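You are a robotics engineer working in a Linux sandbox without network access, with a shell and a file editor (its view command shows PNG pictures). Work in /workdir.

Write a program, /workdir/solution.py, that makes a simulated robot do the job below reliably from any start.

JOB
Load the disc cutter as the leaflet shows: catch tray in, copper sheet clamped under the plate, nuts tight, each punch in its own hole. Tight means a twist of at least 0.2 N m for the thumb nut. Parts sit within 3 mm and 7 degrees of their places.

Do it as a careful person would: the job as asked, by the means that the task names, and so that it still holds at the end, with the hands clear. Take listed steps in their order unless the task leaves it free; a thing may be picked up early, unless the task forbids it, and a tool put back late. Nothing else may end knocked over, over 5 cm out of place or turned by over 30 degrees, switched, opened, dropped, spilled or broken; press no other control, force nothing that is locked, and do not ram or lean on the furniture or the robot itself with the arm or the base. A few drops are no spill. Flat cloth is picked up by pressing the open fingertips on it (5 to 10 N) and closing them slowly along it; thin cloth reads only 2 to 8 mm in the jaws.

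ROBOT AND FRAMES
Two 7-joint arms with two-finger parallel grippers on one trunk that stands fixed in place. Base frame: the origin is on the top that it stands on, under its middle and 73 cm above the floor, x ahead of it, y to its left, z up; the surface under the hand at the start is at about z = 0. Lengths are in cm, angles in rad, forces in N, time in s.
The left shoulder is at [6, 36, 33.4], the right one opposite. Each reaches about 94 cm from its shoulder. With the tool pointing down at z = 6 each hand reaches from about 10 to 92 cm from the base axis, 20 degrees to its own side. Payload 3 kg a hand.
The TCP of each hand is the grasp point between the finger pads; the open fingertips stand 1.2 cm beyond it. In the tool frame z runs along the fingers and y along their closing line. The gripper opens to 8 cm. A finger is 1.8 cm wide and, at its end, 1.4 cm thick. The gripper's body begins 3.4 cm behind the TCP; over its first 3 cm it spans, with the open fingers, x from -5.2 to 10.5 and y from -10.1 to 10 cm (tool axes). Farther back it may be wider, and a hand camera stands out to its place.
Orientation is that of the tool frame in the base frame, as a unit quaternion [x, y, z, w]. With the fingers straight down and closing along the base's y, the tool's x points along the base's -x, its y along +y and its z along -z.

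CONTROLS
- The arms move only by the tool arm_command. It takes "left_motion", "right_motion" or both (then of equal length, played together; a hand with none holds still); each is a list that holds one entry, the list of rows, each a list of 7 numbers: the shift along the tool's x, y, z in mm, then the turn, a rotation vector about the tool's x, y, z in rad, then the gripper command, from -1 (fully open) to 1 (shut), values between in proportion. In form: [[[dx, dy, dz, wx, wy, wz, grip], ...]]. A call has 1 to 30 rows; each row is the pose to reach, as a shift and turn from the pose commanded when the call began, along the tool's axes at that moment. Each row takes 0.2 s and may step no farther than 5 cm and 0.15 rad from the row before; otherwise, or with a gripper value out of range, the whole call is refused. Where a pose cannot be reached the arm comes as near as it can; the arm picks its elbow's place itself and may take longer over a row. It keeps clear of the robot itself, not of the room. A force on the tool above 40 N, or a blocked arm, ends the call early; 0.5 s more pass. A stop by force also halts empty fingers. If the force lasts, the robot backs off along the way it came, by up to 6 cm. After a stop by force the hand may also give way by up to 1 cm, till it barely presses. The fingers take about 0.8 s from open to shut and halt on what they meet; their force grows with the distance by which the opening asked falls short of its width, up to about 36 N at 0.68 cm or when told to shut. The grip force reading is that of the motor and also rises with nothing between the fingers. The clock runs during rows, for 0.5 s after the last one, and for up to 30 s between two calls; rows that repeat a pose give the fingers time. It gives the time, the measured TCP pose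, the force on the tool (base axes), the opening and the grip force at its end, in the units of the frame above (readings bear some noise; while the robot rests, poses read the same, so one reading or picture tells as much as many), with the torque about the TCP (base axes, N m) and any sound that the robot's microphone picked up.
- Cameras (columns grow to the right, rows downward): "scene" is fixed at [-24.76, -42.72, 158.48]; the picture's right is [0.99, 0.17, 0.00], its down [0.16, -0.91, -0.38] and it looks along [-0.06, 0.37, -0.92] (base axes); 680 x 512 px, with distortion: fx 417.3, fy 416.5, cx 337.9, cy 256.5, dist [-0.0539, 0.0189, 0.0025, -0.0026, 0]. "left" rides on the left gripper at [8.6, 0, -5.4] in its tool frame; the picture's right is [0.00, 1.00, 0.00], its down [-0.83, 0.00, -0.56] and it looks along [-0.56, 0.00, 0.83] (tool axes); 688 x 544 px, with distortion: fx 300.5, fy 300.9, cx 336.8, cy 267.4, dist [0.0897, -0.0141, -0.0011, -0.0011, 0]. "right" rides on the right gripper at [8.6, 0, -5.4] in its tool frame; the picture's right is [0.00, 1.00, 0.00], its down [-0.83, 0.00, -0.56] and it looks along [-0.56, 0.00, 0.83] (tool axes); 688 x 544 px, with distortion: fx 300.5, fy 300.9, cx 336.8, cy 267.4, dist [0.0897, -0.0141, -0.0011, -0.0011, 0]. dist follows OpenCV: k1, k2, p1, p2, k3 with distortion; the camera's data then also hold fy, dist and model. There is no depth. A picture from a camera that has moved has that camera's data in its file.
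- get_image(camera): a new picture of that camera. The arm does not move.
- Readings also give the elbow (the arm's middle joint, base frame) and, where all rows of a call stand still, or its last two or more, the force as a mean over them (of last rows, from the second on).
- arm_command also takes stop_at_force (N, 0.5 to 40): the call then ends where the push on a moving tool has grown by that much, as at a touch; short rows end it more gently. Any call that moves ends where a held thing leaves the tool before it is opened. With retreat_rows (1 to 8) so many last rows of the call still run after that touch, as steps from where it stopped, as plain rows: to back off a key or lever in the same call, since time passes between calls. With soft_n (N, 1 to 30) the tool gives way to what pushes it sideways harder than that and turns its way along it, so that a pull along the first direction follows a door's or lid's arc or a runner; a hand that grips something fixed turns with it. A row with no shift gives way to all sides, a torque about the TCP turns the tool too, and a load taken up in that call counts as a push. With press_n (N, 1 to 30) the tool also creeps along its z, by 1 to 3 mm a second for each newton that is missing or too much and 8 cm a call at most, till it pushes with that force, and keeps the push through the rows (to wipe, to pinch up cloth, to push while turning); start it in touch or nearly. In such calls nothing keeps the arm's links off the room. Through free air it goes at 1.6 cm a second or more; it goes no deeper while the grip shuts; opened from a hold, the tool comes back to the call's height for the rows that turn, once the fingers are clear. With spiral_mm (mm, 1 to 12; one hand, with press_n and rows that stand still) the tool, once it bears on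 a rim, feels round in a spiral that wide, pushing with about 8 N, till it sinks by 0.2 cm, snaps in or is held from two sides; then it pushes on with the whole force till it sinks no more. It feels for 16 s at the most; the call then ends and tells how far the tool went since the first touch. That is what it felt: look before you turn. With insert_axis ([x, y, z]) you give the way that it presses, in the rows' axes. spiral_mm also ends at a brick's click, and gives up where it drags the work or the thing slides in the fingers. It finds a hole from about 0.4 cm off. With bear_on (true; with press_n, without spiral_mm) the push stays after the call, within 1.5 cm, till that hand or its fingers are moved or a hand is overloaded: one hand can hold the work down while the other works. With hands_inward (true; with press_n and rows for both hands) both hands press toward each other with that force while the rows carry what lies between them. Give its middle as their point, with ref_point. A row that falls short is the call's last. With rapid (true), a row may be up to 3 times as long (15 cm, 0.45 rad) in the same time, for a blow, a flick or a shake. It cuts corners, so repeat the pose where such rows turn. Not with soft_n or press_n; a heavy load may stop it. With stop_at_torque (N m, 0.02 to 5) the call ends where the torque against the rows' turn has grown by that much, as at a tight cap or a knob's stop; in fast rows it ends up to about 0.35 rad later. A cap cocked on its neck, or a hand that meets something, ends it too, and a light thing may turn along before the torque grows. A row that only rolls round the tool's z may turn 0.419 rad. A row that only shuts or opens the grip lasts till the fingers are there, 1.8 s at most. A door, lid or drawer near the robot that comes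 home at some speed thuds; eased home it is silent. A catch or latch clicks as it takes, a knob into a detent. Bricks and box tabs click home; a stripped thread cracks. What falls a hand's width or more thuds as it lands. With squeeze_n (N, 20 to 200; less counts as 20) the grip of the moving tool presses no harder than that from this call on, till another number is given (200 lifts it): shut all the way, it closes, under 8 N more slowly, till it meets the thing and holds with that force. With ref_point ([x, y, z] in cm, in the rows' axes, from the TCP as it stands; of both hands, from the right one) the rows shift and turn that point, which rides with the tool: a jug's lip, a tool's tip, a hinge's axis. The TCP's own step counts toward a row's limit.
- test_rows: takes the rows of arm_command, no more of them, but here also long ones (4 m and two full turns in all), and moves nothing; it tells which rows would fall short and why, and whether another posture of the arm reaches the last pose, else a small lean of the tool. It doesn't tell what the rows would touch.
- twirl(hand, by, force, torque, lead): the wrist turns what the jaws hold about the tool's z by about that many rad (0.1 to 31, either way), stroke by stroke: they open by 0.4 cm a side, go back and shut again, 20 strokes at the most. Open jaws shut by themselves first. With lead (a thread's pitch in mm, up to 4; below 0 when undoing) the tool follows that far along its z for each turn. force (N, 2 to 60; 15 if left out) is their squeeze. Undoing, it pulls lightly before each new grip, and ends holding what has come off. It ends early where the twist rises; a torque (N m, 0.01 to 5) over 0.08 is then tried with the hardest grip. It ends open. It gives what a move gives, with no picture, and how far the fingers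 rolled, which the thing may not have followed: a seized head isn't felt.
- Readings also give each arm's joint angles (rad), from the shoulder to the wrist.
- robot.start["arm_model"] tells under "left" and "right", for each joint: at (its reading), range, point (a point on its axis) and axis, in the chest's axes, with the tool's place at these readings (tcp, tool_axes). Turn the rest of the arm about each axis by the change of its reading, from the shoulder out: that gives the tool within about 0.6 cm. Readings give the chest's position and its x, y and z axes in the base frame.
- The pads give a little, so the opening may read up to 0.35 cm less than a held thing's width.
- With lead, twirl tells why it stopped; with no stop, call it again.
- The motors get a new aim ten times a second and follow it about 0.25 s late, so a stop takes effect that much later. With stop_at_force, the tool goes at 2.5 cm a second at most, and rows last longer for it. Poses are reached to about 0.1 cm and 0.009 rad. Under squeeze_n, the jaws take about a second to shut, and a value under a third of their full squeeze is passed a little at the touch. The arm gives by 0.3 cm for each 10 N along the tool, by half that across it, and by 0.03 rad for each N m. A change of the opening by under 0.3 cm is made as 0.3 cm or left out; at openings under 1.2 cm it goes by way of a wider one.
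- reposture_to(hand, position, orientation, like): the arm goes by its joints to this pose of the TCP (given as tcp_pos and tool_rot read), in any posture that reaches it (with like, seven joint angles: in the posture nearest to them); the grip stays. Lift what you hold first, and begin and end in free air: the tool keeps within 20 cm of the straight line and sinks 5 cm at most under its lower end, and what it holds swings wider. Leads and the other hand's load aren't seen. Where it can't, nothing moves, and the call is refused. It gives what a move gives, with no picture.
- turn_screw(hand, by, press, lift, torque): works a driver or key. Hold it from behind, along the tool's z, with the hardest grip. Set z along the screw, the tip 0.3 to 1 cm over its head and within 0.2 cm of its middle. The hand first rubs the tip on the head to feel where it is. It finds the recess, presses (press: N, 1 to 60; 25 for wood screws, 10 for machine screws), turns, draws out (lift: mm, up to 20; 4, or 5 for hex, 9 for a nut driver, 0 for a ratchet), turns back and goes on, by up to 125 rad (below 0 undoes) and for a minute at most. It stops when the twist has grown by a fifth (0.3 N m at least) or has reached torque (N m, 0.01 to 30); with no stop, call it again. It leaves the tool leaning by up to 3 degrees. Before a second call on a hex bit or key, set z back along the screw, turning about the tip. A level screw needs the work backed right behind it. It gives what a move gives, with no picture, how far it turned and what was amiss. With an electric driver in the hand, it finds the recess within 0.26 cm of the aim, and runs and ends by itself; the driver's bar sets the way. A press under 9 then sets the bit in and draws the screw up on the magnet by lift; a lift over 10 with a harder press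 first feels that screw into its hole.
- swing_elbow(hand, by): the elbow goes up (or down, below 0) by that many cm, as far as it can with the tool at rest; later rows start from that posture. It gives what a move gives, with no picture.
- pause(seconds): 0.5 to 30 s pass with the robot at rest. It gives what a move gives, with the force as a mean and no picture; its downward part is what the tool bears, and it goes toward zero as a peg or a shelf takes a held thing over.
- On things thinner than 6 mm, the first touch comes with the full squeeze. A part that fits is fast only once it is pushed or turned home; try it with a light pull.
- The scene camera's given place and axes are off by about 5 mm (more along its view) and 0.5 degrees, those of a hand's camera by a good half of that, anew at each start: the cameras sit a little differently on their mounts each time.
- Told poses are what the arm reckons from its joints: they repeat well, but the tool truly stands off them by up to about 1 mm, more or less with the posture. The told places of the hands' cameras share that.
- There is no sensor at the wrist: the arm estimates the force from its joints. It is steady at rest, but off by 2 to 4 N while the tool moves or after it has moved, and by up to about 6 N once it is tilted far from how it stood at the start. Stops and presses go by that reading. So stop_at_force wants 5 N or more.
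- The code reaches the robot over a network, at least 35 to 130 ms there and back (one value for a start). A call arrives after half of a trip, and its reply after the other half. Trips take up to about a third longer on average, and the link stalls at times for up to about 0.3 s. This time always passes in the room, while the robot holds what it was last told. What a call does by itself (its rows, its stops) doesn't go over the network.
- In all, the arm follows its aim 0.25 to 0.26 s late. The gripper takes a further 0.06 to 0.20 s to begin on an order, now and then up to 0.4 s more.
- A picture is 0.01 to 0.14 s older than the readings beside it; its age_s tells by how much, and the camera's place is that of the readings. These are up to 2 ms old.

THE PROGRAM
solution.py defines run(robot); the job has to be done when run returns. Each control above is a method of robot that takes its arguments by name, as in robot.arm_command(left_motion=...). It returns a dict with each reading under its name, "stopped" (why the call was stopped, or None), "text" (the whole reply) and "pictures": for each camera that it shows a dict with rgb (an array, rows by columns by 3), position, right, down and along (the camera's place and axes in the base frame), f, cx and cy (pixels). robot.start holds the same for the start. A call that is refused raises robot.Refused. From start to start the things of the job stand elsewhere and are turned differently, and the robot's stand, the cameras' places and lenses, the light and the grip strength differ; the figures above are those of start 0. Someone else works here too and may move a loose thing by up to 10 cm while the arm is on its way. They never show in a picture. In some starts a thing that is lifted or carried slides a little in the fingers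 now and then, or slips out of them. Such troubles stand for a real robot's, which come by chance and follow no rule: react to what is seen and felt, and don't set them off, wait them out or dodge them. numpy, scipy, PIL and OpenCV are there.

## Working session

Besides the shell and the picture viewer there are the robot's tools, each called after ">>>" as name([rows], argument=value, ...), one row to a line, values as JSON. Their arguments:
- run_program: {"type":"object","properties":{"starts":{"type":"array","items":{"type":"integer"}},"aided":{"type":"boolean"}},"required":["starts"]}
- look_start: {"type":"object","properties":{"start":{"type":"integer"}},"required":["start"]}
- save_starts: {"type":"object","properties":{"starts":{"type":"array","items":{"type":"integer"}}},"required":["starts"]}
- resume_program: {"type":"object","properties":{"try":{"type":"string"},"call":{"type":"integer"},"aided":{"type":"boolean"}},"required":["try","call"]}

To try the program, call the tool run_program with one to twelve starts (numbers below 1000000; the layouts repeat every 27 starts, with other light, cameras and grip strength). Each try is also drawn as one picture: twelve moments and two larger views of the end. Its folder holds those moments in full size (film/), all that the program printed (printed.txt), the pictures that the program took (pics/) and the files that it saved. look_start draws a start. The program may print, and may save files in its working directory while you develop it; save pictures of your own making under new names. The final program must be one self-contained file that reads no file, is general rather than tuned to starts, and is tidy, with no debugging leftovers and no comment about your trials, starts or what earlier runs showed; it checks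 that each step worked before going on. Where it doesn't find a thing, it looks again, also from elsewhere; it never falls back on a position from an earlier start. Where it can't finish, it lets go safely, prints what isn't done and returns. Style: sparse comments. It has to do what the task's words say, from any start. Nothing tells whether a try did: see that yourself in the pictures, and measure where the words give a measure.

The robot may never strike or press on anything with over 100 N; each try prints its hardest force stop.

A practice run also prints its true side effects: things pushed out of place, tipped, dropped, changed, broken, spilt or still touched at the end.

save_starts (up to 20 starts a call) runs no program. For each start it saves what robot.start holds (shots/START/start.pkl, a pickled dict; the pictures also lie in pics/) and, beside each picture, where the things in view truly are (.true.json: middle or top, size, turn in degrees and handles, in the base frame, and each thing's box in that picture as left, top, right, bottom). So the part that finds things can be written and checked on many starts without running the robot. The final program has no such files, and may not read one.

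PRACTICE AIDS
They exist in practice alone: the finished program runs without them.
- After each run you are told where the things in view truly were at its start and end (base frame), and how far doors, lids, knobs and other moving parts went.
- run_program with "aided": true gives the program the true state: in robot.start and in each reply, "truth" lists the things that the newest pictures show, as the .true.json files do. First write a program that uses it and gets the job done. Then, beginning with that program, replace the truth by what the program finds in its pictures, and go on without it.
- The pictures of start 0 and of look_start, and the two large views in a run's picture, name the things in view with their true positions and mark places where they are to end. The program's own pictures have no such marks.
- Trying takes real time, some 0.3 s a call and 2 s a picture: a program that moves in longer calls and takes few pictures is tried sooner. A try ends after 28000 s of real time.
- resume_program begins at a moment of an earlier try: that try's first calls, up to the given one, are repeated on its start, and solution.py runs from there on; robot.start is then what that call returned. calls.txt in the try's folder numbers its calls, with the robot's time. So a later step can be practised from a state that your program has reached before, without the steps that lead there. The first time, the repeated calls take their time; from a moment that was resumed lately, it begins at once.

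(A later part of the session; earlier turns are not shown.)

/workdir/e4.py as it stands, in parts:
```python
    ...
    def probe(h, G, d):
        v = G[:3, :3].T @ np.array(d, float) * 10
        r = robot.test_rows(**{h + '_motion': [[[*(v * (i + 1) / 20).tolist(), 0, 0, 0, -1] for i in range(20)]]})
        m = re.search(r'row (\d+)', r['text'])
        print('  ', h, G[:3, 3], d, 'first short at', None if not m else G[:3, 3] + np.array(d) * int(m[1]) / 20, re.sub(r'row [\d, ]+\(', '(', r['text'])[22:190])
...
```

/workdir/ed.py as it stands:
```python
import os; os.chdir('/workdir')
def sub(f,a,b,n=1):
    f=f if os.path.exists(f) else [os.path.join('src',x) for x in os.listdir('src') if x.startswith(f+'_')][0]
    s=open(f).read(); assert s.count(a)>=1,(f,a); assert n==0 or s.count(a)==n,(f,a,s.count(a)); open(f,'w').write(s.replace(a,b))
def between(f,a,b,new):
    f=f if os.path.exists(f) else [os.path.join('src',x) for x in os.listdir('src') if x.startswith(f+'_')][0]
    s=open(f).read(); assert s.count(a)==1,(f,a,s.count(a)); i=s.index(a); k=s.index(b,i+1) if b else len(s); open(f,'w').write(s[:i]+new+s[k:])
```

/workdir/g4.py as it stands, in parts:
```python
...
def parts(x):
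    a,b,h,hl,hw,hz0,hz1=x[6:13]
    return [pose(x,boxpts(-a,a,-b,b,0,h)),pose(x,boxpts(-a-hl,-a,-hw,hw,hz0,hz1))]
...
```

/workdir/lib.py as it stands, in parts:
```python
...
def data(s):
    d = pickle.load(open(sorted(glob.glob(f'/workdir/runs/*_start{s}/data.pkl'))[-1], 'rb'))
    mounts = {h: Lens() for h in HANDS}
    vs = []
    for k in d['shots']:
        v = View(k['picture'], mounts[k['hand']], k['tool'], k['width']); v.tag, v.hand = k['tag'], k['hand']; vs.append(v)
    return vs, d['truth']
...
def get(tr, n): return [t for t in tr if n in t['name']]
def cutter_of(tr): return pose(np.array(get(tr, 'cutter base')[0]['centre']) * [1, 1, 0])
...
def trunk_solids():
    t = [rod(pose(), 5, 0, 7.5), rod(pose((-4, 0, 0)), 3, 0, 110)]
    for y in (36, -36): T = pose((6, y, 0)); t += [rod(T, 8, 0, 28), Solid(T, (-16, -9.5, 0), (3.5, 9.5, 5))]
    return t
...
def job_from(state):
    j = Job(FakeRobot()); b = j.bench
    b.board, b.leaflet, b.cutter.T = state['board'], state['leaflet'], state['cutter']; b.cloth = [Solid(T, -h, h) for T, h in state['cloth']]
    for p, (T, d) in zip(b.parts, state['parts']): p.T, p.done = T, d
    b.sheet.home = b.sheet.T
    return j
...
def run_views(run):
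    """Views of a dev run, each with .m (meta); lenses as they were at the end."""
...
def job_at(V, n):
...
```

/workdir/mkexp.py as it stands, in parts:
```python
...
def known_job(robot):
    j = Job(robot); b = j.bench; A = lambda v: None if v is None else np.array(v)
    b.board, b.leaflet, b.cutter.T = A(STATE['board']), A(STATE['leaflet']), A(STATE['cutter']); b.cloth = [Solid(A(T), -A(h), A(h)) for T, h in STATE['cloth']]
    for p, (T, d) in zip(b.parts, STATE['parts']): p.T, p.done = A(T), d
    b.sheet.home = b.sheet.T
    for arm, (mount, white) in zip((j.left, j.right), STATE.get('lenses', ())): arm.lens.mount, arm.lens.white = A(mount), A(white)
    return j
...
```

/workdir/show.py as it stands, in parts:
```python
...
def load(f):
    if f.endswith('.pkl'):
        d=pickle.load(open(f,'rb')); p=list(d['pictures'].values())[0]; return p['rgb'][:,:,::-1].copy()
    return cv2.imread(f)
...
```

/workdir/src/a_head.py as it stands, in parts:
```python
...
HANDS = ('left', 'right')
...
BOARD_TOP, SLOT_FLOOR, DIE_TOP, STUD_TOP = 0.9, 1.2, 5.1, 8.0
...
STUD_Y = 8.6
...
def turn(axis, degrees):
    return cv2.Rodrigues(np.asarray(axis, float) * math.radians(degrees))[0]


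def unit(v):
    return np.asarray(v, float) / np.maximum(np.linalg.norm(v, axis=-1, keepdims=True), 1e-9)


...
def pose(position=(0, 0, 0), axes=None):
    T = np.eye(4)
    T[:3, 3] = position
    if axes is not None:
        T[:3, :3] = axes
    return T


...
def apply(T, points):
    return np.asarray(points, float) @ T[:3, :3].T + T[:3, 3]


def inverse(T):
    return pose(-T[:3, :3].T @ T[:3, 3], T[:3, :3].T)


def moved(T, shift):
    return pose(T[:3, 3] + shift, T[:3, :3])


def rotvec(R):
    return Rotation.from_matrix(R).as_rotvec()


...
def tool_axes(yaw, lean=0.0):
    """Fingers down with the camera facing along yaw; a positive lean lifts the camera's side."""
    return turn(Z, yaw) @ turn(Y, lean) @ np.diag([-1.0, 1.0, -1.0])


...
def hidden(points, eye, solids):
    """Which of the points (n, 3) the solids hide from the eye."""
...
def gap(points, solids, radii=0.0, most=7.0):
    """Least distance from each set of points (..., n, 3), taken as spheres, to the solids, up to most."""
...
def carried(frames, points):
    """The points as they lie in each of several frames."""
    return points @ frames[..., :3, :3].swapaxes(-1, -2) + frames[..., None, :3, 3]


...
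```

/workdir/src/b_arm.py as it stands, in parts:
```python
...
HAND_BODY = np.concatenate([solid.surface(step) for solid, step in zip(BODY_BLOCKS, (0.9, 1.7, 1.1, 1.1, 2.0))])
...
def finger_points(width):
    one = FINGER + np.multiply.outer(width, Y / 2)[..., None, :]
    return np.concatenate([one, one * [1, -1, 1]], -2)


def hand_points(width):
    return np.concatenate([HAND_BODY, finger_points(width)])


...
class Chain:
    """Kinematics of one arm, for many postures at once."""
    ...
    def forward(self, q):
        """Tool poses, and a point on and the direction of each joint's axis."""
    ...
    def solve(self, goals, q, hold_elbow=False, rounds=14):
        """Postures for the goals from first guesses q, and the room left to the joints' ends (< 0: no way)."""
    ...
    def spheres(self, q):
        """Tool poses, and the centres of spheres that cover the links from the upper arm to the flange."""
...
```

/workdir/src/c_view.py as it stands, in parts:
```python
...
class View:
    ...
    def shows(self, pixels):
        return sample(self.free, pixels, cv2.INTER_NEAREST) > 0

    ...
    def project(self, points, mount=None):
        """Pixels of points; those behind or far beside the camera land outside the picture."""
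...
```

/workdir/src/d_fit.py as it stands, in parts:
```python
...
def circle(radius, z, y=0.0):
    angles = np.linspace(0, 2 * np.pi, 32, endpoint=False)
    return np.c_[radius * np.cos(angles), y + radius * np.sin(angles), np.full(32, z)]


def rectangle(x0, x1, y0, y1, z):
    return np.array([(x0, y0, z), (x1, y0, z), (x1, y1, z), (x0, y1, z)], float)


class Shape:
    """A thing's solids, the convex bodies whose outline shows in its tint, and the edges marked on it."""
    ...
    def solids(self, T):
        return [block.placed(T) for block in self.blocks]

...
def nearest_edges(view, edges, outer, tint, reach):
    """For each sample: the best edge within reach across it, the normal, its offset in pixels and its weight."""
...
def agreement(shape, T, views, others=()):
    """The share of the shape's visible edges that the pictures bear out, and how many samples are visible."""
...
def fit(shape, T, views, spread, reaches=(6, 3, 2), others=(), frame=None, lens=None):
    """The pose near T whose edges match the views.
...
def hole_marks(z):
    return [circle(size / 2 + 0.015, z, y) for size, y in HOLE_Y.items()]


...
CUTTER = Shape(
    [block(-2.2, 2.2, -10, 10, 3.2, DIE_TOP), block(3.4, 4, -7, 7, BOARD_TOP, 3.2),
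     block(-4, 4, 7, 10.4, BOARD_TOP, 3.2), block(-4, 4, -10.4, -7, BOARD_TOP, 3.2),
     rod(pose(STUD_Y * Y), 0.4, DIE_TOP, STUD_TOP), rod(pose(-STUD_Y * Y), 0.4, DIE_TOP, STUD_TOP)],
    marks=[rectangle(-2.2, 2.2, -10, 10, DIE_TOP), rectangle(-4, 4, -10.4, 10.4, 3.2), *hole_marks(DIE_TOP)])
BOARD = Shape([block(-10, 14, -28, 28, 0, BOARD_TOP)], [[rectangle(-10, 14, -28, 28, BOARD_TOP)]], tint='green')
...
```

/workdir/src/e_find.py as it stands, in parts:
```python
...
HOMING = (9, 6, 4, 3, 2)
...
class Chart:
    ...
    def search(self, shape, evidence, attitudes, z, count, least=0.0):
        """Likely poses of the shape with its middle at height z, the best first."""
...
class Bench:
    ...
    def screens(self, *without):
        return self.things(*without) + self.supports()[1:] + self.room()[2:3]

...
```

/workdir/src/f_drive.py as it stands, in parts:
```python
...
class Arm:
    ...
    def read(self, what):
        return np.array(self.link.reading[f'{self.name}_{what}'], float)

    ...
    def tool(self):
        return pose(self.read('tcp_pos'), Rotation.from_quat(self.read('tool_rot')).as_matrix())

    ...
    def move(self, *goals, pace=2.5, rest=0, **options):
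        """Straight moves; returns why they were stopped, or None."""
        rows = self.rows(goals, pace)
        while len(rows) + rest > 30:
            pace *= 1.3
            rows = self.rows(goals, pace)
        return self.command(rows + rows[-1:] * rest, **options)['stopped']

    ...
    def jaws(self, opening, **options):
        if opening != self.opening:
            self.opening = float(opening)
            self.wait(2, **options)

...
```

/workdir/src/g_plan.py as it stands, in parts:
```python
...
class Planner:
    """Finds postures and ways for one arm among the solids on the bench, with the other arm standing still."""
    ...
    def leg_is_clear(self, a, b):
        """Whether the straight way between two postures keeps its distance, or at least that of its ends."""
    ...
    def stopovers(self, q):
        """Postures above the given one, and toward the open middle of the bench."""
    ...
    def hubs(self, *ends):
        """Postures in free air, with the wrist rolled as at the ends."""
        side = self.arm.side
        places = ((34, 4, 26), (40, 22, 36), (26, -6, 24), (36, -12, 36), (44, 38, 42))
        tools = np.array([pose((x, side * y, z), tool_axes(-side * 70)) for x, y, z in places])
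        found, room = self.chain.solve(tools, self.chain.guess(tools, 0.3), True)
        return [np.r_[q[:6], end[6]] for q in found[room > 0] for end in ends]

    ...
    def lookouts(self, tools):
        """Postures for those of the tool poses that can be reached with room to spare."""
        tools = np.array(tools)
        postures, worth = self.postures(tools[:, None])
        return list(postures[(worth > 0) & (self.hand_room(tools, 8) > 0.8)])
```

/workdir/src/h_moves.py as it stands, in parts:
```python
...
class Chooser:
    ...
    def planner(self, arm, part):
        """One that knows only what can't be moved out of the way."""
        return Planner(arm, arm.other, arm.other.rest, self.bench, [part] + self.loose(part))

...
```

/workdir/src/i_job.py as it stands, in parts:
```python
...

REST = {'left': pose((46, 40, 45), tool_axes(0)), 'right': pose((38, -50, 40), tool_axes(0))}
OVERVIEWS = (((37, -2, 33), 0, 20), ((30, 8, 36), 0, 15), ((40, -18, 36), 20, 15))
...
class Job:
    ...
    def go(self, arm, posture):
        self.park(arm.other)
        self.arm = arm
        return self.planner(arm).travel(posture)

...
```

View /workdir/v.png

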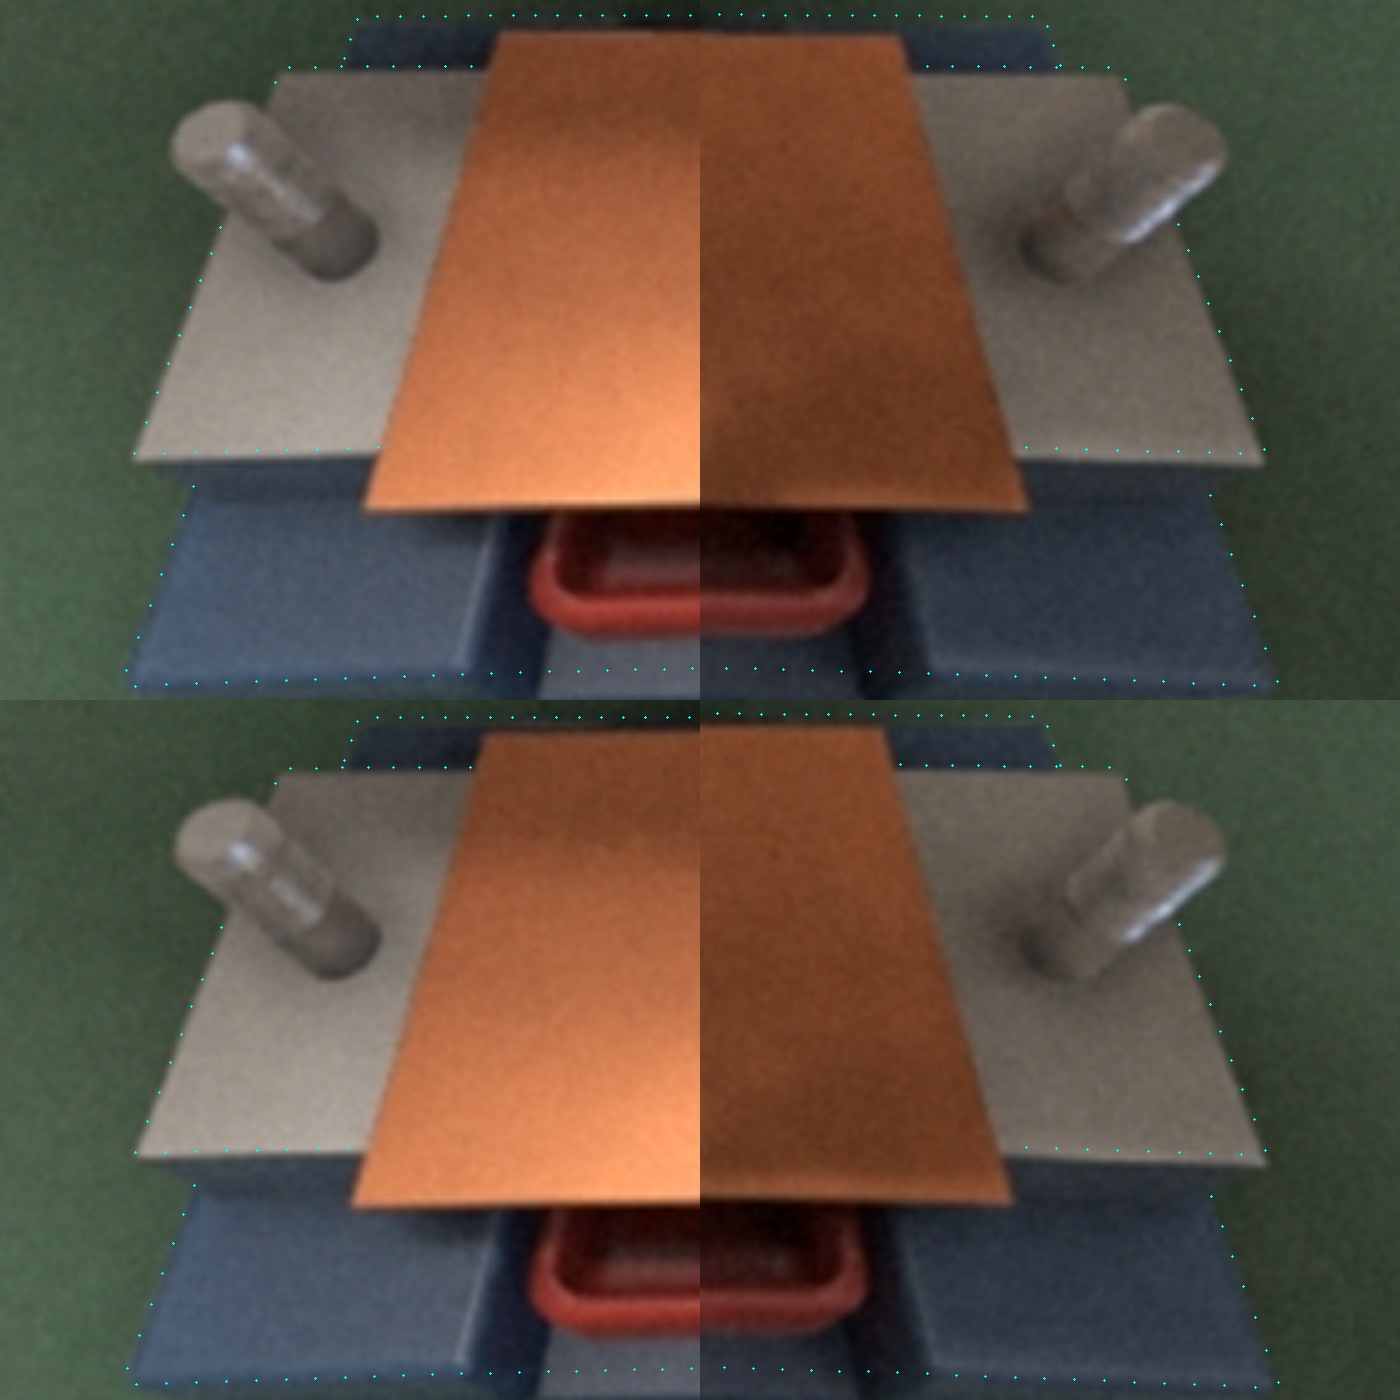

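```bash
cd /workdir && cat > t.py <<'EOF'
exec(open('lib.py').read())
DIE = Shape(CUTTER.blocks, marks=[rectangle(-2.2, 2.2, -10, 10, DIE_TOP), *hole_marks(DIE_TOP)])
def line(a,b):
    a,b=np.array(a,float),np.array(b,float); n=int(np.linalg.norm(b-a)/.3); t=np.linspace(.1,.9,n)[:,None]; P=a+t*(b-a); return np.stack([P,P+.01*unit(b-a)],1)
L={'die front':(line((-2.2,-10,5.1),(-2.2,10,5.1)),-X),'die back':(line((2.2,-10,5.1),(2.2,10,5.1)),X),'die L':(line((-2.2,10,5.1),(2.2,10,5.1)),Y),'die R':(line((-2.2,-10,5.1),(2.2,-10,5.1)),-Y),
 'foot back':(line((4,-10.4,3.2),(4,10.4,3.2)),X),'foot L':(line((-4,10.4,3.2),(4,10.4,3.2)),Y),'foot R':(line((-4,-10.4,3.2),(4,-10.4,3.2)),-Y),'foot frontL':(line((-4,7,3.2),(-4,10.4,3.2)),-X)}
res={}
for s in (0,1,4,5,7,10,11,21,25,26,29,44):
    vs,tr=data(s); C=cutter_of(tr)
    for h in HANDS:
        hv=[v for v in vs if v.hand==h and v.tag in('die','survey')]
        if not hv: continue
        C1=fit(CUTTER,C,hv,(1,1,.01,.05,.05,3),(12,8,5,3,2,2),lens=hv[0].lens); m1=hv[0].lens.mount.copy()
        C2=fit(DIE,C1,hv,(1,1,.01,.05,.05,3),(3,2,2),lens=hv[0].lens); m2=hv[0].lens.mount.copy()
        print(s,h,len(hv),(C1[:3,3]-C[:3,3]).round(2),(C2[:3,3]-C[:3,3]).round(2),(m2-m1)[:3].round(2),np.degrees((m2-m1)[3:]).round(2),round(agreement(DIE,C2,hv)[0],2))
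        for v in hv:
            if v.tag!='die': continue
            for k,(e,out) in L.items():
                P=apply(C2,e); ok=v.shows(v.project(P[:,0]))&~hidden(P[:,0]+.1*Z,v.eye,CUTTER.solids(C2))
                if ok.sum()<5: continue
                px,nrm,off,w=nearest_edges(v,P[ok],np.zeros(ok.sum(),bool),None,5)
                sc=((v.project(P[ok,0]+.1*out)-v.project(P[ok,0]))*nrm).sum(1)/.1
                facing=(v.eye-P[ok,0].mean(0))@out>0
                if (w>.5).sum()>4: res.setdefault((k,bool(facing)),[]).append(np.median((off/sc)[w>.5]))
for k,r in sorted(res.items()): print(k,len(r),np.percentile(r,[10,50,90]).round(3))
EOF
python3 t.py
```

```text
0 right 7 [ 0.02  0.01 -0.  ] [ 0.02  0.02 -0.01] [-0.01 -0.    0.  ] [-0.    0.02 -0.  ] 0.96
1 left 6 [0.08 0.04 0.  ] [0.08 0.04 0.01] [0.01 0.   0.01] [-0.01 -0.04  0.02] 0.91
1 right 7 [0.05 0.05 0.  ] [0.05 0.05 0.  ] [-0. -0.  0.] [-0.01  0.02 -0.02] 0.95
4 left 6 [-0.06  0.12  0.01] [-0.06  0.12  0.01] [ 0.01  0.   -0.  ] [-0.01 -0.03  0.02] 0.94
4 right 7 [-0.04  0.09 -0.  ] [-0.04  0.09 -0.  ] [-0.01 -0.    0.01] [-0.    0.04 -0.01] 0.9
5 left 6 [0.04 0.09 0.01] [0.04 0.09 0.01] [0.01 0.01 0.  ] [ 0.   -0.05  0.02] 0.92
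5 right 7 [-0.01  0.09 -0.  ] [-0.01  0.09 -0.  ] [-0.01 -0.    0.01] [-0.01  0.04 -0.01] 0.93
7 left 6 [-0.14  0.02  0.  ] [-0.14  0.02  0.  ] [0.01 0.   0.  ] [-0.   -0.05  0.02] 0.92
7 right 7 [-0.13  0.03 -0.  ] [-0.13  0.03 -0.01] [-0.01 -0.01  0.01] [-0.02  0.02 -0.01] 0.95
10 left 6 [-0.09  0.14  0.  ] [-0.09  0.14  0.01] [0.01 0.   0.01] [ 0.   -0.03  0.01] 0.91
10 right 7 [-0.07  0.06  0.  ] [-0.07  0.06  0.  ] [-0.01 -0.    0.01] [-0.01  0.04 -0.01] 0.89
11 left 6 [-0.04 -0.22 -0.  ] [-0.04 -0.22  0.  ] [0.02 0.   0.02] [ 0.02 -0.05  0.  ] 0.89
11 right 7 [ 0.1  -0.07  0.  ] [ 0.1  -0.07  0.  ] [-0.01  0.    0.  ] [-0.01  0.02 -0.01] 0.91
21 left 6 [0.1  0.12 0.  ] [0.1  0.12 0.  ] [ 0.01 -0.    0.02] [-0.   -0.04 -0.  ] 0.91
21 right 7 [0.05 0.08 0.  ] [0.06 0.08 0.  ] [-0.01 -0.    0.02] [-0.01  0.04 -0.01] 0.92
25 left 6 [-0.   -0.11  0.  ] [-0.   -0.12  0.01] [ 0.02 -0.    0.02] [-0.02 -0.07  0.01] 0.88
25 right 7 [ 0.   -0.04 -0.  ] [ 0.01 -0.04 -0.  ] [-0.01 -0.    0.01] [-0.01  0.02 -0.  ] 0.97
26 left 6 [ 0.13 -0.09  0.  ] [ 0.13 -0.09  0.01] [ 0.01 -0.    0.  ] [-0.01 -0.04  0.01] 0.93
26 right 7 [ 0.06 -0.05 -0.01] [ 0.06 -0.05 -0.01] [-0.01  0.    0.02] [ 0.01  0.03 -0.01] 0.95
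29 left 6 [-0.04 -0.07  0.  ] [-0.04 -0.07  0.01] [0.01 0.   0.  ] [-0.01 -0.05  0.02] 0.9
29 right 7 [0.02 0.05 0.  ] [0.02 0.05 0.  ] [-0.01 -0.    0.  ] [-0.02  0.03 -0.02] 0.93
44 left 6 [0.02 0.07 0.  ] [0.02 0.07 0.01] [0.02 0.02 0.01] [ 0.03 -0.07  0.03] 0.86
44 right 7 [-0.06  0.1   0.  ] [-0.06  0.1   0.  ] [-0. -0.  0.] [-0.02  0.01 -0.01] 0.95
('die L', False) 68 [-0.033 -0.007  0.011]
('die L', True) 1 [-0.019 -0.019 -0.019]
('die R', False) 69 [-0.028 -0.01   0.018]
('die back', False) 46 [0.007 0.022 0.04 ]
('die back', True) 23 [-0.002  0.002  0.013]
('die front', False) 46 [-0.     0.007  0.018]
('die front', True) 23 [-0.001  0.004  0.01 ]
('foot L', False) 69 [-0.022  0.01   0.05 ]
('foot R', False) 69 [-0.089  0.001  0.032]
('foot back', False) 46 [-0.032  0.012  0.053]
('foot back', True) 23 [-0.072 -0.066 -0.058]
('foot frontL', False) 46 [-0.077 -0.018  0.018]
('foot frontL', True) 23 [-0.073 -0.039  0.11 ]
```

```bash
cd /workdir && cat > t.py <<'EOF'
exec(open('lib.py').read())
def stud(y): return [circle(0.4, DIE_TOP, y), circle(0.4, STUD_TOP - 0.08, y), circle(0.32, STUD_TOP, y)]
DIE = Shape(CUTTER.blocks, marks=[rectangle(-2.2, 2.2, -10, 10, DIE_TOP), *hole_marks(DIE_TOP)])
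DIES = Shape(CUTTER.blocks, [stud(STUD_Y), stud(-STUD_Y)], marks=[rectangle(-2.2, 2.2, -10, 10, DIE_TOP), *hole_marks(DIE_TOP)])
STUDS = Shape(CUTTER.blocks, [stud(STUD_Y), stud(-STUD_Y)])
for run in ('019_start13','019_start7'):
  V = run_views(run)
  for n,m in V.meta.items():
    if n<60 or m['state']['parts'][2][1] or m['tag']=='reach_for': continue
    v=V[n]; j=job_at(V,n); b=j.bench
    if m['held'] is not None: p=b.parts[m['held']]; p.T=v.tool@inverse(m['grip'])
    t=get(m['truth'],'cutter base')
    if not t or b.cutter.T is None: continue
    C=pose(np.array(t[0]['centre'])*[1,1,0],turn(Z,t[0]['yaw']+90)); o=b.screens(b.cutter); s=f"{n} {m['tag']} {m['hand'][0]} h{m['held']} prior{(b.cutter.T-C)[:3,3].round(2)}"
    if agreement(CUTTER,C,[v],o)[1]<20: continue
    for sh in (CUTTER,DIE,DIES,STUDS):
        T=fit(sh,b.cutter.T,[v],(0.5,0.5,0.12,0.1,0.1,2),HOMING,o); a=agreement(sh,T,[v],o)
        s+=f' |{(T-C)[:3,3].round(2)} {a[0]:.2f}/{a[1]}'
    print(s)
EOF
python3 t.py
```

```text
67 sight l h0 prior[-0.08  0.07 -0.04] |[-0.05  0.12 -0.04] 0.83/69 |[-0.03  0.1  -0.02] 0.98/36 |[-0.03  0.11 -0.02] 0.93/55 |[-0.03  0.19 -0.07] 0.93/18
71 sight l h0 prior[-0.08  0.07 -0.04] |[-0.02  0.1  -0.03] 0.90/261 |[-0.02  0.1  -0.03] 0.96/187 |[-0.03  0.1  -0.03] 0.93/253 |[-0.02  0.1  -0.01] 0.85/66
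74 sight l h0 prior[-0.02  0.1  -0.03] |[-0.02  0.1   0.02] 0.88/138 |[-0.02  0.1   0.01] 0.94/110 |[-0.02  0.1   0.01] 0.92/113 |[ 0.01  0.04 -0.03] 0.00/0
84 view_from l hNone prior[-0.02  0.1   0.02] |[-0.08  0.11  0.01] 0.79/414 |[-0.09  0.11  0.01] 0.93/256 |[-0.09  0.11  0.02] 0.90/322 |[-0.1   0.11  0.02] 0.78/66
137 sight r h1 prior[-0.08  0.11  0.01] |[-0.17  0.18  0.02] 0.79/188 |[-0.17  0.2   0.03] 0.80/122 |[-0.17  0.26  0.05] 0.82/130 |[-0.01  0.27 -0.01] 0.97/9
151 view_from r hNone prior[-0.08  0.11  0.01] |[-0.21  0.02  0.  ] 0.62/211 |[-0.05  0.01 -0.03] 0.97/52 |[-0.05  0.02 -0.03] 0.90/118 |[-0.05  0.02 -0.01] 0.85/66
164 sight r h1 prior[-0.21  0.02  0.  ] |[-0.08  0.12 -0.04] 0.87/50 |[-0.09  0.12 -0.02] 0.92/25 |[-0.1   0.01 -0.01] 0.92/41 |[-0.13  0.01 -0.01] 0.92/14
167 sight r h1 prior[-0.21  0.02  0.  ] |[-0.07  0.07 -0.04] 0.89/51 |[-0.06  0.07 -0.01] 0.94/25 |[-0.08  0.02 -0.01] 0.88/41 |[-0.13  0.02 -0.01] 0.87/14
170 sight r h1 prior[-0.07  0.07 -0.04] |[-0.07  0.07 -0.01] 0.89/34 |[-0.07  0.07 -0.  ] 0.97/15 |[-0.05  0.14 -0.  ] 0.64/30 |[-0.05  0.14 -0.03] 0.30/14
179 view_from r hNone prior[-0.07  0.07 -0.04] |[-0.25  0.01 -0.03] 0.64/211 |[-0.07  0.02 -0.02] 0.98/53 |[-0.07  0.02 -0.02] 0.89/119 |[-0.06  0.02 -0.01] 0.82/66
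192 sight r h2 prior[-0.25  0.01 -0.03] |[-0.15  0.12 -0.09] 0.82/66 |[-0.09 -0.   -0.03] 0.93/16 |[-0.08 -0.01 -0.02] 0.69/24 |[-0.24 -0.14 -0.03] 0.21/9
198 sight r h2 prior[-0.25  0.01 -0.03] |[-0.25  0.01 -0.03] 0.00/0 |[-0.25  0.01 -0.03] 0.00/0 |[-0.25  0.01 -0.03] 0.00/0 |[-0.25  0.01 -0.03] 0.00/0
205 sight r h2 prior[-0.3   0.01 -0.03] |[-0.3   0.01 -0.03] 0.00/0 |[-0.3   0.01 -0.03] 0.00/0 |[-0.3   0.01 -0.03] 0.00/0 |[-0.3   0.01 -0.03] 0.00/0
214 view_from r hNone prior[-0.3   0.01 -0.03] |[-0.29 -0.02 -0.04] 0.64/103 |[-0.04  0.02 -0.07] 0.85/18 |[-0.06  0.   -0.04] 0.82/51 |[-0.06  0.01 -0.03] 0.83/34
232 sight r h2 prior[-0.29 -0.02 -0.04] |[-0.29 -0.02 -0.04] 0.00/0 |[-0.29 -0.02 -0.04] 0.00/0 |[-0.29 -0.02 -0.04] 0.00/0 |[-0.29 -0.02 -0.04] 0.00/0
251 view_from r hNone prior[-0.19  0.08 -0.04] |[-0.04 -0.01 -0.06] 0.66/170 |[-0.09  0.01 -0.06] 0.97/17 |[-0.08  0.02 -0.08] 0.87/54 |[-0.07  0.01 -0.06] 0.85/37
62 view_from l hNone prior[-0.13  0.03 -0.01] |[-0.26  0.01  0.07] 0.76/209 |[-0.28  0.    0.06] 0.79/132 |[-0.25  0.01  0.06] 0.80/195 |[-0.06  0.06  0.03] 0.86/62
75 sight r h10 prior[-0.13  0.03 -0.01] |[-0.14  0.01 -0.  ] 0.80/337 |[-0.14  0.02 -0.01] 0.95/218 |[-0.14  0.02 -0.01] 0.94/251 |[-0.12  0.12 -0.06] 0.95/33
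98 sight r h0 prior[-0.13  0.03 -0.01] |[0.   0.04 0.03] 0.83/45 |[-0.09  0.05 -0.01] 0.95/16 |[-0.08  0.05 -0.01] 0.90/18 |[-0.13  0.03 -0.01] 0.00/0
101 sight r h0 prior[-0.13  0.03 -0.01] |[-0.1   0.04 -0.05] 0.76/52 |[-0.13  0.03 -0.01] 0.00/0 |[-0.13  0.03 -0.01] 0.00/0 |[-0.13  0.03 -0.01] 0.00/0
104 sight r h0 prior[-0.1   0.04 -0.05] |[-0.15  0.01  0.01] 0.87/25 |[-0.1   0.04 -0.05] 0.00/0 |[-0.1   0.04 -0.05] 0.00/0 |[-0.1   0.04 -0.05] 0.00/0
114 view_from r hNone prior[-0.1   0.04 -0.05] |[-0.08  0.05 -0.02] 0.87/415 |[-0.08  0.05 -0.02] 0.97/256 |[-0.08  0.05 -0.01] 0.95/323 |[-0.1   0.06 -0.02] 0.88/66
131 sight r h1 prior[-0.08  0.05 -0.02] |[-0.12  0.03 -0.01] 0.89/56 |[-0.1   0.03 -0.01] 0.95/30 |[-0.12  0.04 -0.01] 0.96/62 |[-0.11  0.04 -0.01] 0.97/33
134 sight r h1 prior[-0.11  0.03 -0.01] |[-0.12  0.03 -0.02] 0.87/39 |[-0.12  0.03 -0.02] 0.90/18 |[-0.11  0.12 -0.03] 0.64/31 |[-0.11  0.13 -0.01] 0.30/14
142 view_from r hNone prior[-0.11  0.03 -0.01] |[-0.14  0.03 -0.05] 0.73/210 |[-0.11  0.04 -0.03] 0.99/52 |[-0.11  0.04 -0.03] 0.93/118 |[-0.12  0.04 -0.01] 0.89/66
154 sight r h2 prior[-0.14  0.03 -0.05] |[-0.23  0.6  -0.07] 0.90/72 |[-0.15  0.45  0.01] 0.91/20 |[-0.19  0.14 -0.03] 0.90/28 |[-0.19  0.17 -0.03] 0.84/10
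160 sight r h2 prior[-0.14  0.03 -0.05] |[-0.12  0.03 -0.05] 0.99/50 |[-0.14  0.03 -0.05] 0.00/0 |[-0.14  0.03 -0.05] 0.00/0 |[-0.14  0.03 -0.05] 0.00/0
168 view_from r hNone prior[-0.14  0.03 -0.05] |[-0.1  -0.01 -0.03] 0.74/171 |[-0.12  0.01 -0.05] 0.97/18 |[-0.12  0.01 -0.05] 0.95/51 |[-0.13  0.01 -0.05] 0.94/33
```

```bash
cd /workdir && python3 - <<'EOF'
from ed import *
sub('d', """    marks=[rectangle(-2.2, 2.2, -10, 10, DIE_TOP), rectangle(-4, 4, -10.4, 10.4, 3.2), *hole_marks(DIE_TOP)])""",
"""    [[circle(0.4, DIE_TOP, y), circle(0.4, STUD_TOP - 0.08, y), circle(0.32, STUD_TOP, y)] for y in (STUD_Y, -STUD_Y)],
    [rectangle(-2.2, 2.2, -10, 10, DIE_TOP), *hole_marks(DIE_TOP)])""")
EOF
grep "NO WAY" runs/019_start13/log.txt | cut -c1-200 | sed -n '1p;6p;16p;17p'
cat > t.py <<'EOF'
exec(open('lib.py').read())
V = run_views('019_start13'); j=job_at(V,294); b=j.bench; a=j.right
print(a.joints, j.left.joints, j.left.rest.round(2), a.rest.round(2), a.chain.low.round(2), a.chain.high.round(2))
j.link.reading['right_joint angles']=np.array([0.68,1.24,1.03,1.02,-1.0,1.33,-3.54]); j.link.reading['right_width']=1.2
def explain(p,A,B):
    q = np.linspace(A, B, max(5, math.ceil(np.abs(B - A).max() / 0.05))); _,c=p.chain.spheres(q)
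    parts=[gap(c, p.room, Chain.RADII) - 2.0, gap(c, p.things + p.supports, Chain.RADII) - 0.5, gap(c[:, 4:], p.trunk + p.other, Chain.RADII[4:]) - 1.2, gap(c[:, :4], p.trunk[:2] + p.other, Chain.RADII[:4]) - 2.0]
    tools=p.chain.forward(q)[0]; pts=carried(tools,hand_points(p.arm.width)[::2])
    f=lambda r:f'{r[0]:.1f}/{r.min():.1f}@{r.argmin()}/{r[-1]:.1f}'
    return f'{p.leg_is_clear(A,B)} links '+' '.join(map(f,parts))+' hand '+' '.join(f(gap(pts,s)) for s in (p.things,p.supports,p.room,p.trunk,p.other))
p=j.planner(a); s=a.joints
print(p.chain.forward(s[None])[0][0][:3,3].round(1), p.chain.spheres(s[None])[1].round(0).tolist())
print('stop',len(p.stopovers(s)))
for q in p.stopovers(s)+p.hubs(s)+[a.rest]: print(q.round(2),p.chain.forward(q[None])[0][0][:3,3].round(0),explain(p,s,q))
EOF
python3 t.py
```

```text
[95 162s cpu29]   NO WAY right [-0.39, -0.55, 0.24, 2.06, 0.12, 1.62, -0.45] [1.02, 0.67, 0.3, 1.78, -0.28, 0.73, -3.25]
[285 439s cpu39]   NO WAY right [-0.79, -0.7, 0.3, 2.51, 0.2, 1.31, -0.61] [1.01, 1.05, 0.3, 1.08, -0.3, 1.05, 1.72]
[298 468s cpu43]   NO WAY right [0.68, 1.24, 1.03, 1.02, -1.0, 1.33, -3.54] [0.22, -0.57, 0.3, 2.57, 0.31, 1.46, 0.36]
[298 468s cpu43]   NO WAY right [0.68, 1.24, 1.03, 1.02, -1.0, 1.33, -3.54] [0.25, -0.43, 0.3, 2.46, 0.29, 1.41, 0.41]
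[ 0.73   1.428  0.979  0.939 -1.079  1.203 -3.55 ] [-0.442 -0.522  0.272  2.265  0.138  1.382 -0.23 ] [-0.48 -0.53  0.3   2.26  0.15  1.39 -0.24] [-0.78 -0.7   0.3   2.51  0.2   1.31 -0.6 ] [-2.86 -1.73 -2.86  0.1  -2.86 -0.58 -3.65] [2.86 1.73 2.86 3.04 2.86 3.12 2.08]
[34.7 35.8 13.9] [[[21.0, -24.0, 40.0], [22.0, -9.0, 45.0], [29.0, -12.0, 34.0], [29.0, 2.0, 38.0], [31.0, 14.0, 36.0], [27.0, 27.0, 35.0], [41.0, 27.0, 35.0], [34.0, 27.0, 35.0], [34.0, 36.0, 38.0], [35.0, 36.0, 31.0], [35.0, 36.0, 26.0]]]
stop 4
[ 0.68  1.17  1.07  0.99 -0.96  1.42 -3.56] [35. 36. 20.] False links 5.0/5.0@0/5.0 6.5/6.5@0/6.5 -0.6/-6.3@4/-6.3 5.0/5.0@0/5.0 hand 7.0/7.0@0/7.0 7.0/7.0@0/7.0 7.0/7.0@0/7.0 7.0/7.0@0/7.0 7.0/7.0@0/7.0
[ 0.39  0.99  1.16  1.45 -0.93  1.31 -3.45] [34. 29. 22.] False links 5.0/5.0@0/5.0 6.5/6.5@0/6.5 -0.6/-6.1@5/-5.2 5.0/5.0@0/5.0 hand 7.0/7.0@0/7.0 7.0/7.0@0/7.0 7.0/7.0@0/7.0 7.0/7.0@0/7.0 7.0/7.0@0/7.0
[ 0.37  0.86  1.26  1.34 -0.82  1.5  -3.51] [34. 28. 34.] False links 5.0/5.0@0/5.0 6.5/6.5@0/6.5 -0.6/-7.3@3/-4.3 5.0/5.0@0/5.0 hand 7.0/7.0@0/7.0 7.0/7.0@0/7.0 7.0/7.0@0/7.0 7.0/7.0@0/7.0 7.0/-2.6@7/-2.6
[ 0.05  0.82  1.31  1.84 -0.87  1.21 -3.42] [33. 20. 24.] False links 5.0/5.0@0/5.0 6.5/6.5@0/6.5 -0.6/-6.5@6/3.3 5.0/5.0@0/5.0 hand 7.0/7.0@0/7.0 7.0/7.0@0/7.0 7.0/7.0@0/7.0 7.0/7.0@0/7.0 7.0/7.0@0/7.0
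[ 0.55 -0.28  0.3   2.56  0.11  0.85 -3.54] [34. -4. 26.] False links 5.0/5.0@0/5.0 6.5/6.5@0/6.5 -0.6/-2.2@3/5.8 5.0/5.0@0/5.0 hand 7.0/7.0@0/7.0 7.0/7.0@0/7.0 7.0/7.0@0/7.0 7.0/5.7@7/7.0 7.0/2.5@10/7.0
[ 0.05 -0.61  0.3   2.56  0.18  1.18 -3.54] [ 40. -22.  36.] False links 5.0/5.0@0/5.0 6.5/6.5@0/6.5 -0.6/-7.3@7/5.8 5.0/5.0@0/5.0 hand 7.0/7.0@0/7.0 7.0/7.0@0/7.0 7.0/7.0@0/7.0 7.0/7.0@0/7.0 7.0/4.7@13/7.0
[ 0.83 -0.12  0.3   2.46  0.05  0.79 -3.54] [26.  6. 24.] False links 5.0/5.0@0/5.0 6.5/6.5@0/6.5 -0.6/-1.2@1/5.8 5.0/5.0@0/5.0 hand 7.0/7.0@0/7.0 7.0/7.0@0/7.0 7.0/7.0@0/7.0 7.0/1.4@9/7.0 7.0/-1.7@10/7.0
[ 0.72  0.04  0.3   1.95 -0.01  1.15 -3.54] [36. 12. 36.] False links 5.0/5.0@0/5.0 6.5/6.5@0/6.5 -0.6/-3.0@4/5.8 5.0/5.0@0/5.0 hand 7.0/7.0@0/7.0 7.0/7.0@0/7.0 7.0/7.0@0/7.0 7.0/7.0@0/7.0 7.0/2.0@19/6.1
[-0.42 -0.6   0.3   2.39  0.17  1.33 -3.54] [ 44. -38.  42.] False links 5.0/5.0@0/5.0 6.5/6.5@0/6.5 -0.6/-7.3@5/5.8 5.0/5.0@0/5.0 hand 7.0/7.0@0/7.0 7.0/7.0@0/7.0 7.0/2.9@21/7.0 7.0/7.0@0/7.0 7.0/6.0@11/7.0
[-0.78 -0.7   0.3   2.51  0.2   1.31 -0.6 ] [ 38. -50.  40.] False links 5.0/2.4@34/5.0 6.5/6.5@0/6.5 -0.6/-6.7@7/5.8 5.0/5.0@0/5.0 hand 7.0/7.0@0/7.0 7.0/7.0@0/7.0 7.0/-1.2@29/7.0 7.0/7.0@0/7.0 7.0/7.0@16/7.0
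```

```bash
cd /workdir && python3 - <<'EOF'
from ed import *
sub('i', "REST = {'left': pose((46, 40, 45), tool_axes(0)), 'right': pose((38, -50, 40), tool_axes(0))}", "REST = {'left': pose((42, 40, 60), tool_axes(0, 25)), 'right': pose((40, -46, 56), tool_axes(0, 25))}")
EOF
cat > x2.py <<'EOF'
import re
def run(robot):
    j = known_job(robot); b = j.bench; out = []
    for a in (j.left, j.right): a.move(moved(a.tool, max(1, 37 - a.tool[2, 3]) * Z), pace=3)
    print(j.left.rest.round(2), j.right.rest.round(2))
    for arm in (j.right, j.left):
        for side in (1, -1):
            base = np.array([6, 36 * side, 0.0])
            if arm.side == side: continue
            for yaw in (90, -90, 0, 180, 45, 135):
                tool = pose((27, side * 14, 20), tool_axes(yaw, 0))
                q = j.planner(arm).lookouts([tool])
                if not q or not j.go(arm, q[0]): print('skip', arm.name, side, yaw); continue
                arm.jaws(7)
                for bearing in (-15, -45, -75):
                    d = turn(Z, bearing * side) @ X
                    for z in (2, 12):
                        r0 = next(r for r in np.arange(8, 40, 0.1) if gap(apply(pose(base + r * d + z * Z, tool[:3, :3]), hand_points(7)), b.trunk[2:]) > 6)
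                        goals = [pose(base + (r0 - k * 0.3) * d + z * Z, tool[:3, :3]) for k in range(29)]
                        here = inverse(arm.tool)
                        rows = [[*(10 * (here @ g)[:3, 3]).tolist(), *rotvec((here @ g)[:3, :3]).tolist(), -0.75] for g in goals]
                        t = j.link.robot.test_rows(**{arm.name + '_motion': [rows]})['text']
                        m = re.search(r'row (\d+): ([^;]*);', t)
                        k = int(m.group(1)) - 1 if m else None
                        out.append((arm.name, side, yaw, bearing, z, k, goals, m and m.group(2), t[:300], arm.joints))
    pickle.dump(out, open('probe.pkl', 'wb'))
EOF
python3 mkexp.py 13 x2.py
```

```text
(no output)
```

>>> run_program(starts=[13], aided=true)

```text
start 13: the program ran to its end; ended at 37 s after 46 calls; force stops 0; side effects: none; picture: runs/020_start13/film.png
truly, at the start (base frame, cm): catch tray middle [25.3, -11.4, 1.8], turned -90.0 degrees; copper sheet middle [24.0, 29.1, 2.2], turned -90.0 degrees; guide plate middle [39.1, 9.1, 2.3], turned -90.0 degrees; ten millimetre punch middle [38.6, 29.1, 3.5], turned -90.0 degrees; twelve millimetre punch middle [38.6, -6.3, 3.5], turned -90.0 degrees; fourteen millimetre punch middle [33.0, -18.3, 3.5], turned 148.0 degrees; sixteen millimetre punch middle [34.1, 44.4, 2.6], turned 154.0 degrees; nineteen millimetre punch middle [52.6, -19.6, 2.6], turned 51.0 degrees; twenty-two millimetre punch middle [50.9, 33.4, 2.6], turned 60.0 degrees; thumb nut middle [34.6, 35.6, 1.7], turned 77.0 degrees; thumb nut middle [53.3, 40.6, 0.8], turned -29.0 degrees; leaflet middle [54.5, 6.8, 13.3], turned -91.0 degrees; disc cutter base middle [28.6, 9.1, 4.5], turned -90.0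 degrees; green work board middle [30.6, 9.1, 1.2], turned -90.0 degrees
truly, at the end (base frame, cm): catch tray middle [25.3, -11.4, 1.8], turned -90.0 degrees; copper sheet middle [24.0, 29.1, 2.2], turned -90.0 degrees; guide plate middle [39.1, 9.1, 2.3], turned -90.0 degrees; ten millimetre punch middle [38.6, 29.1, 3.5], turned -90.0 degrees; twelve millimetre punch middle [38.6, -6.3, 3.5], turned -90.0 degrees; fourteen millimetre punch middle [33.0, -18.3, 3.5], turned 148.0 degrees; sixteen millimetre punch middle [34.1, 44.4, 2.6], turned 154.0 degrees; twenty-two millimetre punch middle [50.9, 33.4, 2.6], turned 60.0 degrees; thumb nut middle [34.6, 35.6, 1.7], turned 77.0 degrees; thumb nut middle [53.3, 40.6, 0.8], turned -29.0 degrees; disc cutter base middle [28.6, 9.1, 4.5], turned -90.0 degrees; green work board middle [30.6, 9.1, 1.2], turned -90.0 degrees; leaflet middle [54.5, 6.8, 13.3], turned -91.0 degrees
[-0.45 -0.23  0.3   1.57 -0.01  2.22 -0.17] [-0.6  -0.32  0.3   1.76 -0.05  2.1  -0.35]
skip left -1 90
skip left -1 -90
skip left -1 0
skip left -1 180
skip left -1 45
skip left -1 135
```

```bash
cd /workdir && cat > t.py <<'EOF'
exec(open('lib.py').read())
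P=pickle.load(open('runs/020_start13/probe.pkl','rb')); tr=trunk_solids()[2:]
j=job_from(pickle.load(open('bench13.pkl','rb')))
for name,side,yaw,bearing,z,k,goals,why_,t,q in P:
    if k is None: print(yaw,bearing,z,'free'); continue
    G=goals[k]; qq,_=j.right.chain.solve(G[None],q[None],rounds=20); c=j.right.chain.spheres(qq)[1]
    print(yaw,bearing,z,k,why_[:30],'body %.1f fingers %.1f links %.1f'%(gap(apply(G,HAND_BODY),tr),gap(apply(G,finger_points(7)),tr),gap(c[0,4:],tr,Chain.RADII[4:])),G[:3,3].round(1))
EOF
python3 t.py
```

```text
90 -15 2 17 the arm would meet the robot's body 0.9 fingers 5.5 links 4.4 [25.1 30.9  2. ]
90 -15 12 25 the arm would meet the other a body -1.5 fingers 3.1 links 4.1 [22.8 31.5 12. ]
90 -45 2 25 the arm would meet the robot's body 0.4 fingers 2.2 links 3.2 [17.7 24.3  2. ]
90 -45 12 15 the arm would meet the other a body 2.0 fingers 5.5 links 5.2 [18.9 23.1 12. ]
90 -75 2 20 the arm would meet the robot's body 1.2 fingers 4.4 links 2.2 [10. 21.  2.]
90 -75 12 2 the arm would meet the other a body 5.5 fingers 7.0 links 6.1 [10.9 17.6 12. ]
-90 -15 2 16 the arm would meet the robot's body 1.2 fingers 5.8 links 6.8 [25.4 30.8  2. ]
-90 -15 12 25 the arm would meet the other a body -1.5 fingers 3.1 links 4.5 [22.8 31.5 12. ]
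-90 -45 2 22 the arm would meet the robot's body 0.8 fingers 3.1 links 4.1 [18.3 23.7  2. ]
-90 -45 12 15 the arm would meet the other a body 2.0 fingers 5.5 links 5.3 [18.9 23.1 12. ]
-90 -75 2 22 the arm would meet the robot's body 1.2 fingers 7.0 links 7.0 [11.4 15.8  2. ]
-90 -75 12 22 the arm would meet the other a body -0.5 fingers 7.0 links 5.9 [10.9 17.7 12. ]
0 -15 2 16 the arm would meet the robot's body 1.2 fingers 7.0 links 4.9 [25.9 30.7  2. ]
0 -15 12 27 the arm would meet the other a body -2.0 fingers 7.0 links 4.0 [22.7 31.5 12. ]
0 -45 2 26 the arm would meet the robot's body 0.4 fingers 3.7 links 3.0 [17.5 24.5  2. ]
0 -45 12 15 the arm would meet the other a body 2.0 fingers 5.5 links 5.2 [18.9 23.1 12. ]
0 -75 2 22 the arm would meet the robot's body 0.4 fingers 3.6 links 6.6 [11.2 16.8  2. ]
0 -75 12 20 the arm would meet the other a body 0.1 fingers 4.7 links 6.0 [10.9 17.6 12. ]
180 -15 2 14 the arm would meet the robot's body 1.8 fingers 5.8 links 1.8 [20.9 32.   2. ]
180 -15 12 7 the arm would meet the other a body 3.9 fingers 7.0 links 4.1 [22.9 31.5 12. ]
180 -45 2 18 the arm would meet the robot's body 1.2 fingers 4.7 links 4.0 [18.2 23.8  2. ]
180 -45 12 15 the arm would meet the other a body 2.0 fingers 5.5 links 5.2 [18.9 23.1 12. ]
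180 -75 2 21 the arm would meet the robot's body 0.4 fingers 3.9 links 6.9 [11.2 16.5  2. ]
180 -75 12 20 the arm would meet the other a body 0.1 fingers 4.7 links 6.0 [10.9 17.6 12. ]
45 -15 2 19 the arm would meet the robot's body 0.4 fingers 5.0 links 3.6 [24.1 31.2  2. ]
45 -15 12 24 the arm would meet the other a body -1.0 fingers 3.5 links 3.8 [22.6 31.5 12. ]
45 -45 2 15 the arm would meet the robot's body 2.1 fingers 6.0 links 7.0 [20.5 21.5  2. ]
45 -45 12 21 the arm would meet the other a body -0.2 fingers 4.0 links 5.2 [18.9 23.1 12. ]
45 -75 2 23 the arm would meet the robot's body 0.2 fingers 3.1 links 5.1 [10.8 18.2  2. ]
45 -75 12 19 the arm would meet the other a body 0.5 fingers 5.1 links 5.8 [10.9 17.8 12. ]
135 -15 2 17 the arm would meet the robot's body 1.3 fingers 3.8 links 1.3 [20.3 32.2  2. ]
135 -15 12 8 the arm would meet the other a body 4.0 fingers 6.3 links 4.0 [22.9 31.5 12. ]
135 -45 2 16 the arm would meet the robot's body 1.8 fingers 4.8 links 1.8 [16.7 25.3  2. ]
135 -45 12 4 the arm would meet the other a body 4.9 fingers 7.0 links 5.2 [18.9 23.1 12. ]
135 -75 2 20 the arm would meet the robot's body 1.2 fingers 3.0 links 2.0 [10.  21.2  2. ]
135 -75 12 3 the arm would meet the other a body 5.3 fingers 7.0 links 6.0 [10.9 17.6 12. ]
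```

```bash
cd /workdir && cat > t.py <<'EOF'
exec(open('lib.py').read())
P=pickle.load(open('runs/020_start13/probe.pkl','rb')); tr=trunk_solids()[2:]
j=job_from(pickle.load(open('bench13.pkl','rb'))); p=Planner(j.right,j.left,j.left.rest,j.bench)
for name,side,yaw,bearing,z,k,goals,why_,t,q in P:
    if z!=12 or yaw not in (90,135): continue
    G=goals[k]; qq,_=j.right.chain.solve(G[None],q[None],rounds=20); c=j.right.chain.spheres(qq)[1]
    print(yaw,bearing,z,G[:3,3].round(1),[round(float(gap(c[0,i:i+1],p.other,Chain.RADII[i:i+1],most=20)),1) for i in range(4,11)], c[0,8:].round(0).tolist())
print(j.left.chain.point.round(1).tolist(), j.left.chain.forward(j.left.rest[None])[2][0,1])
EOF
python3 t.py
```

```text
90 -15 12 [22.8 31.5 12. ] [13.0, -0.0, 10.2, 3.8, 2.7, 3.5, 5.9] [[23.0, 31.0, 36.0], [23.0, 31.0, 29.0], [23.0, 31.0, 24.0]]
90 -45 12 [18.9 23.1 12. ] [18.2, 6.1, 12.9, 9.1, 1.4, 1.9, 3.9] [[19.0, 23.0, 36.0], [19.0, 23.0, 29.0], [19.0, 23.0, 24.0]]
90 -75 12 [10.9 17.6 12. ] [20.0, 10.9, 14.0, 11.2, 2.9, 3.2, 4.6] [[11.0, 18.0, 36.0], [11.0, 18.0, 29.0], [11.0, 18.0, 24.0]]
135 -15 12 [22.9 31.5 12. ] [12.9, -0.1, 10.3, 3.8, 2.8, 3.5, 6.0] [[23.0, 31.0, 36.0], [23.0, 31.0, 29.0], [23.0, 31.0, 24.0]]
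135 -45 12 [18.9 23.1 12. ] [18.1, 6.0, 12.9, 9.1, 1.4, 1.9, 3.9] [[19.0, 23.0, 36.0], [19.0, 23.0, 29.0], [19.0, 23.0, 24.0]]
135 -75 12 [10.9 17.6 12. ] [20.0, 10.7, 13.9, 11.0, 2.8, 3.1, 4.5] [[11.0, 18.0, 36.0], [11.0, 18.0, 29.0], [11.0, 18.0, 24.0]]
[[6.0, 36.0, 33.4], [6.0, 36.0, 33.4], [-4.6, 32.8, 63.0], [2.9, 35.0, 65.9], [38.6, 45.5, 53.3], [38.6, 45.5, 53.3], [47.0, 48.0, 42.6]] [-0.43449452  0.90067448  0.        ]
```

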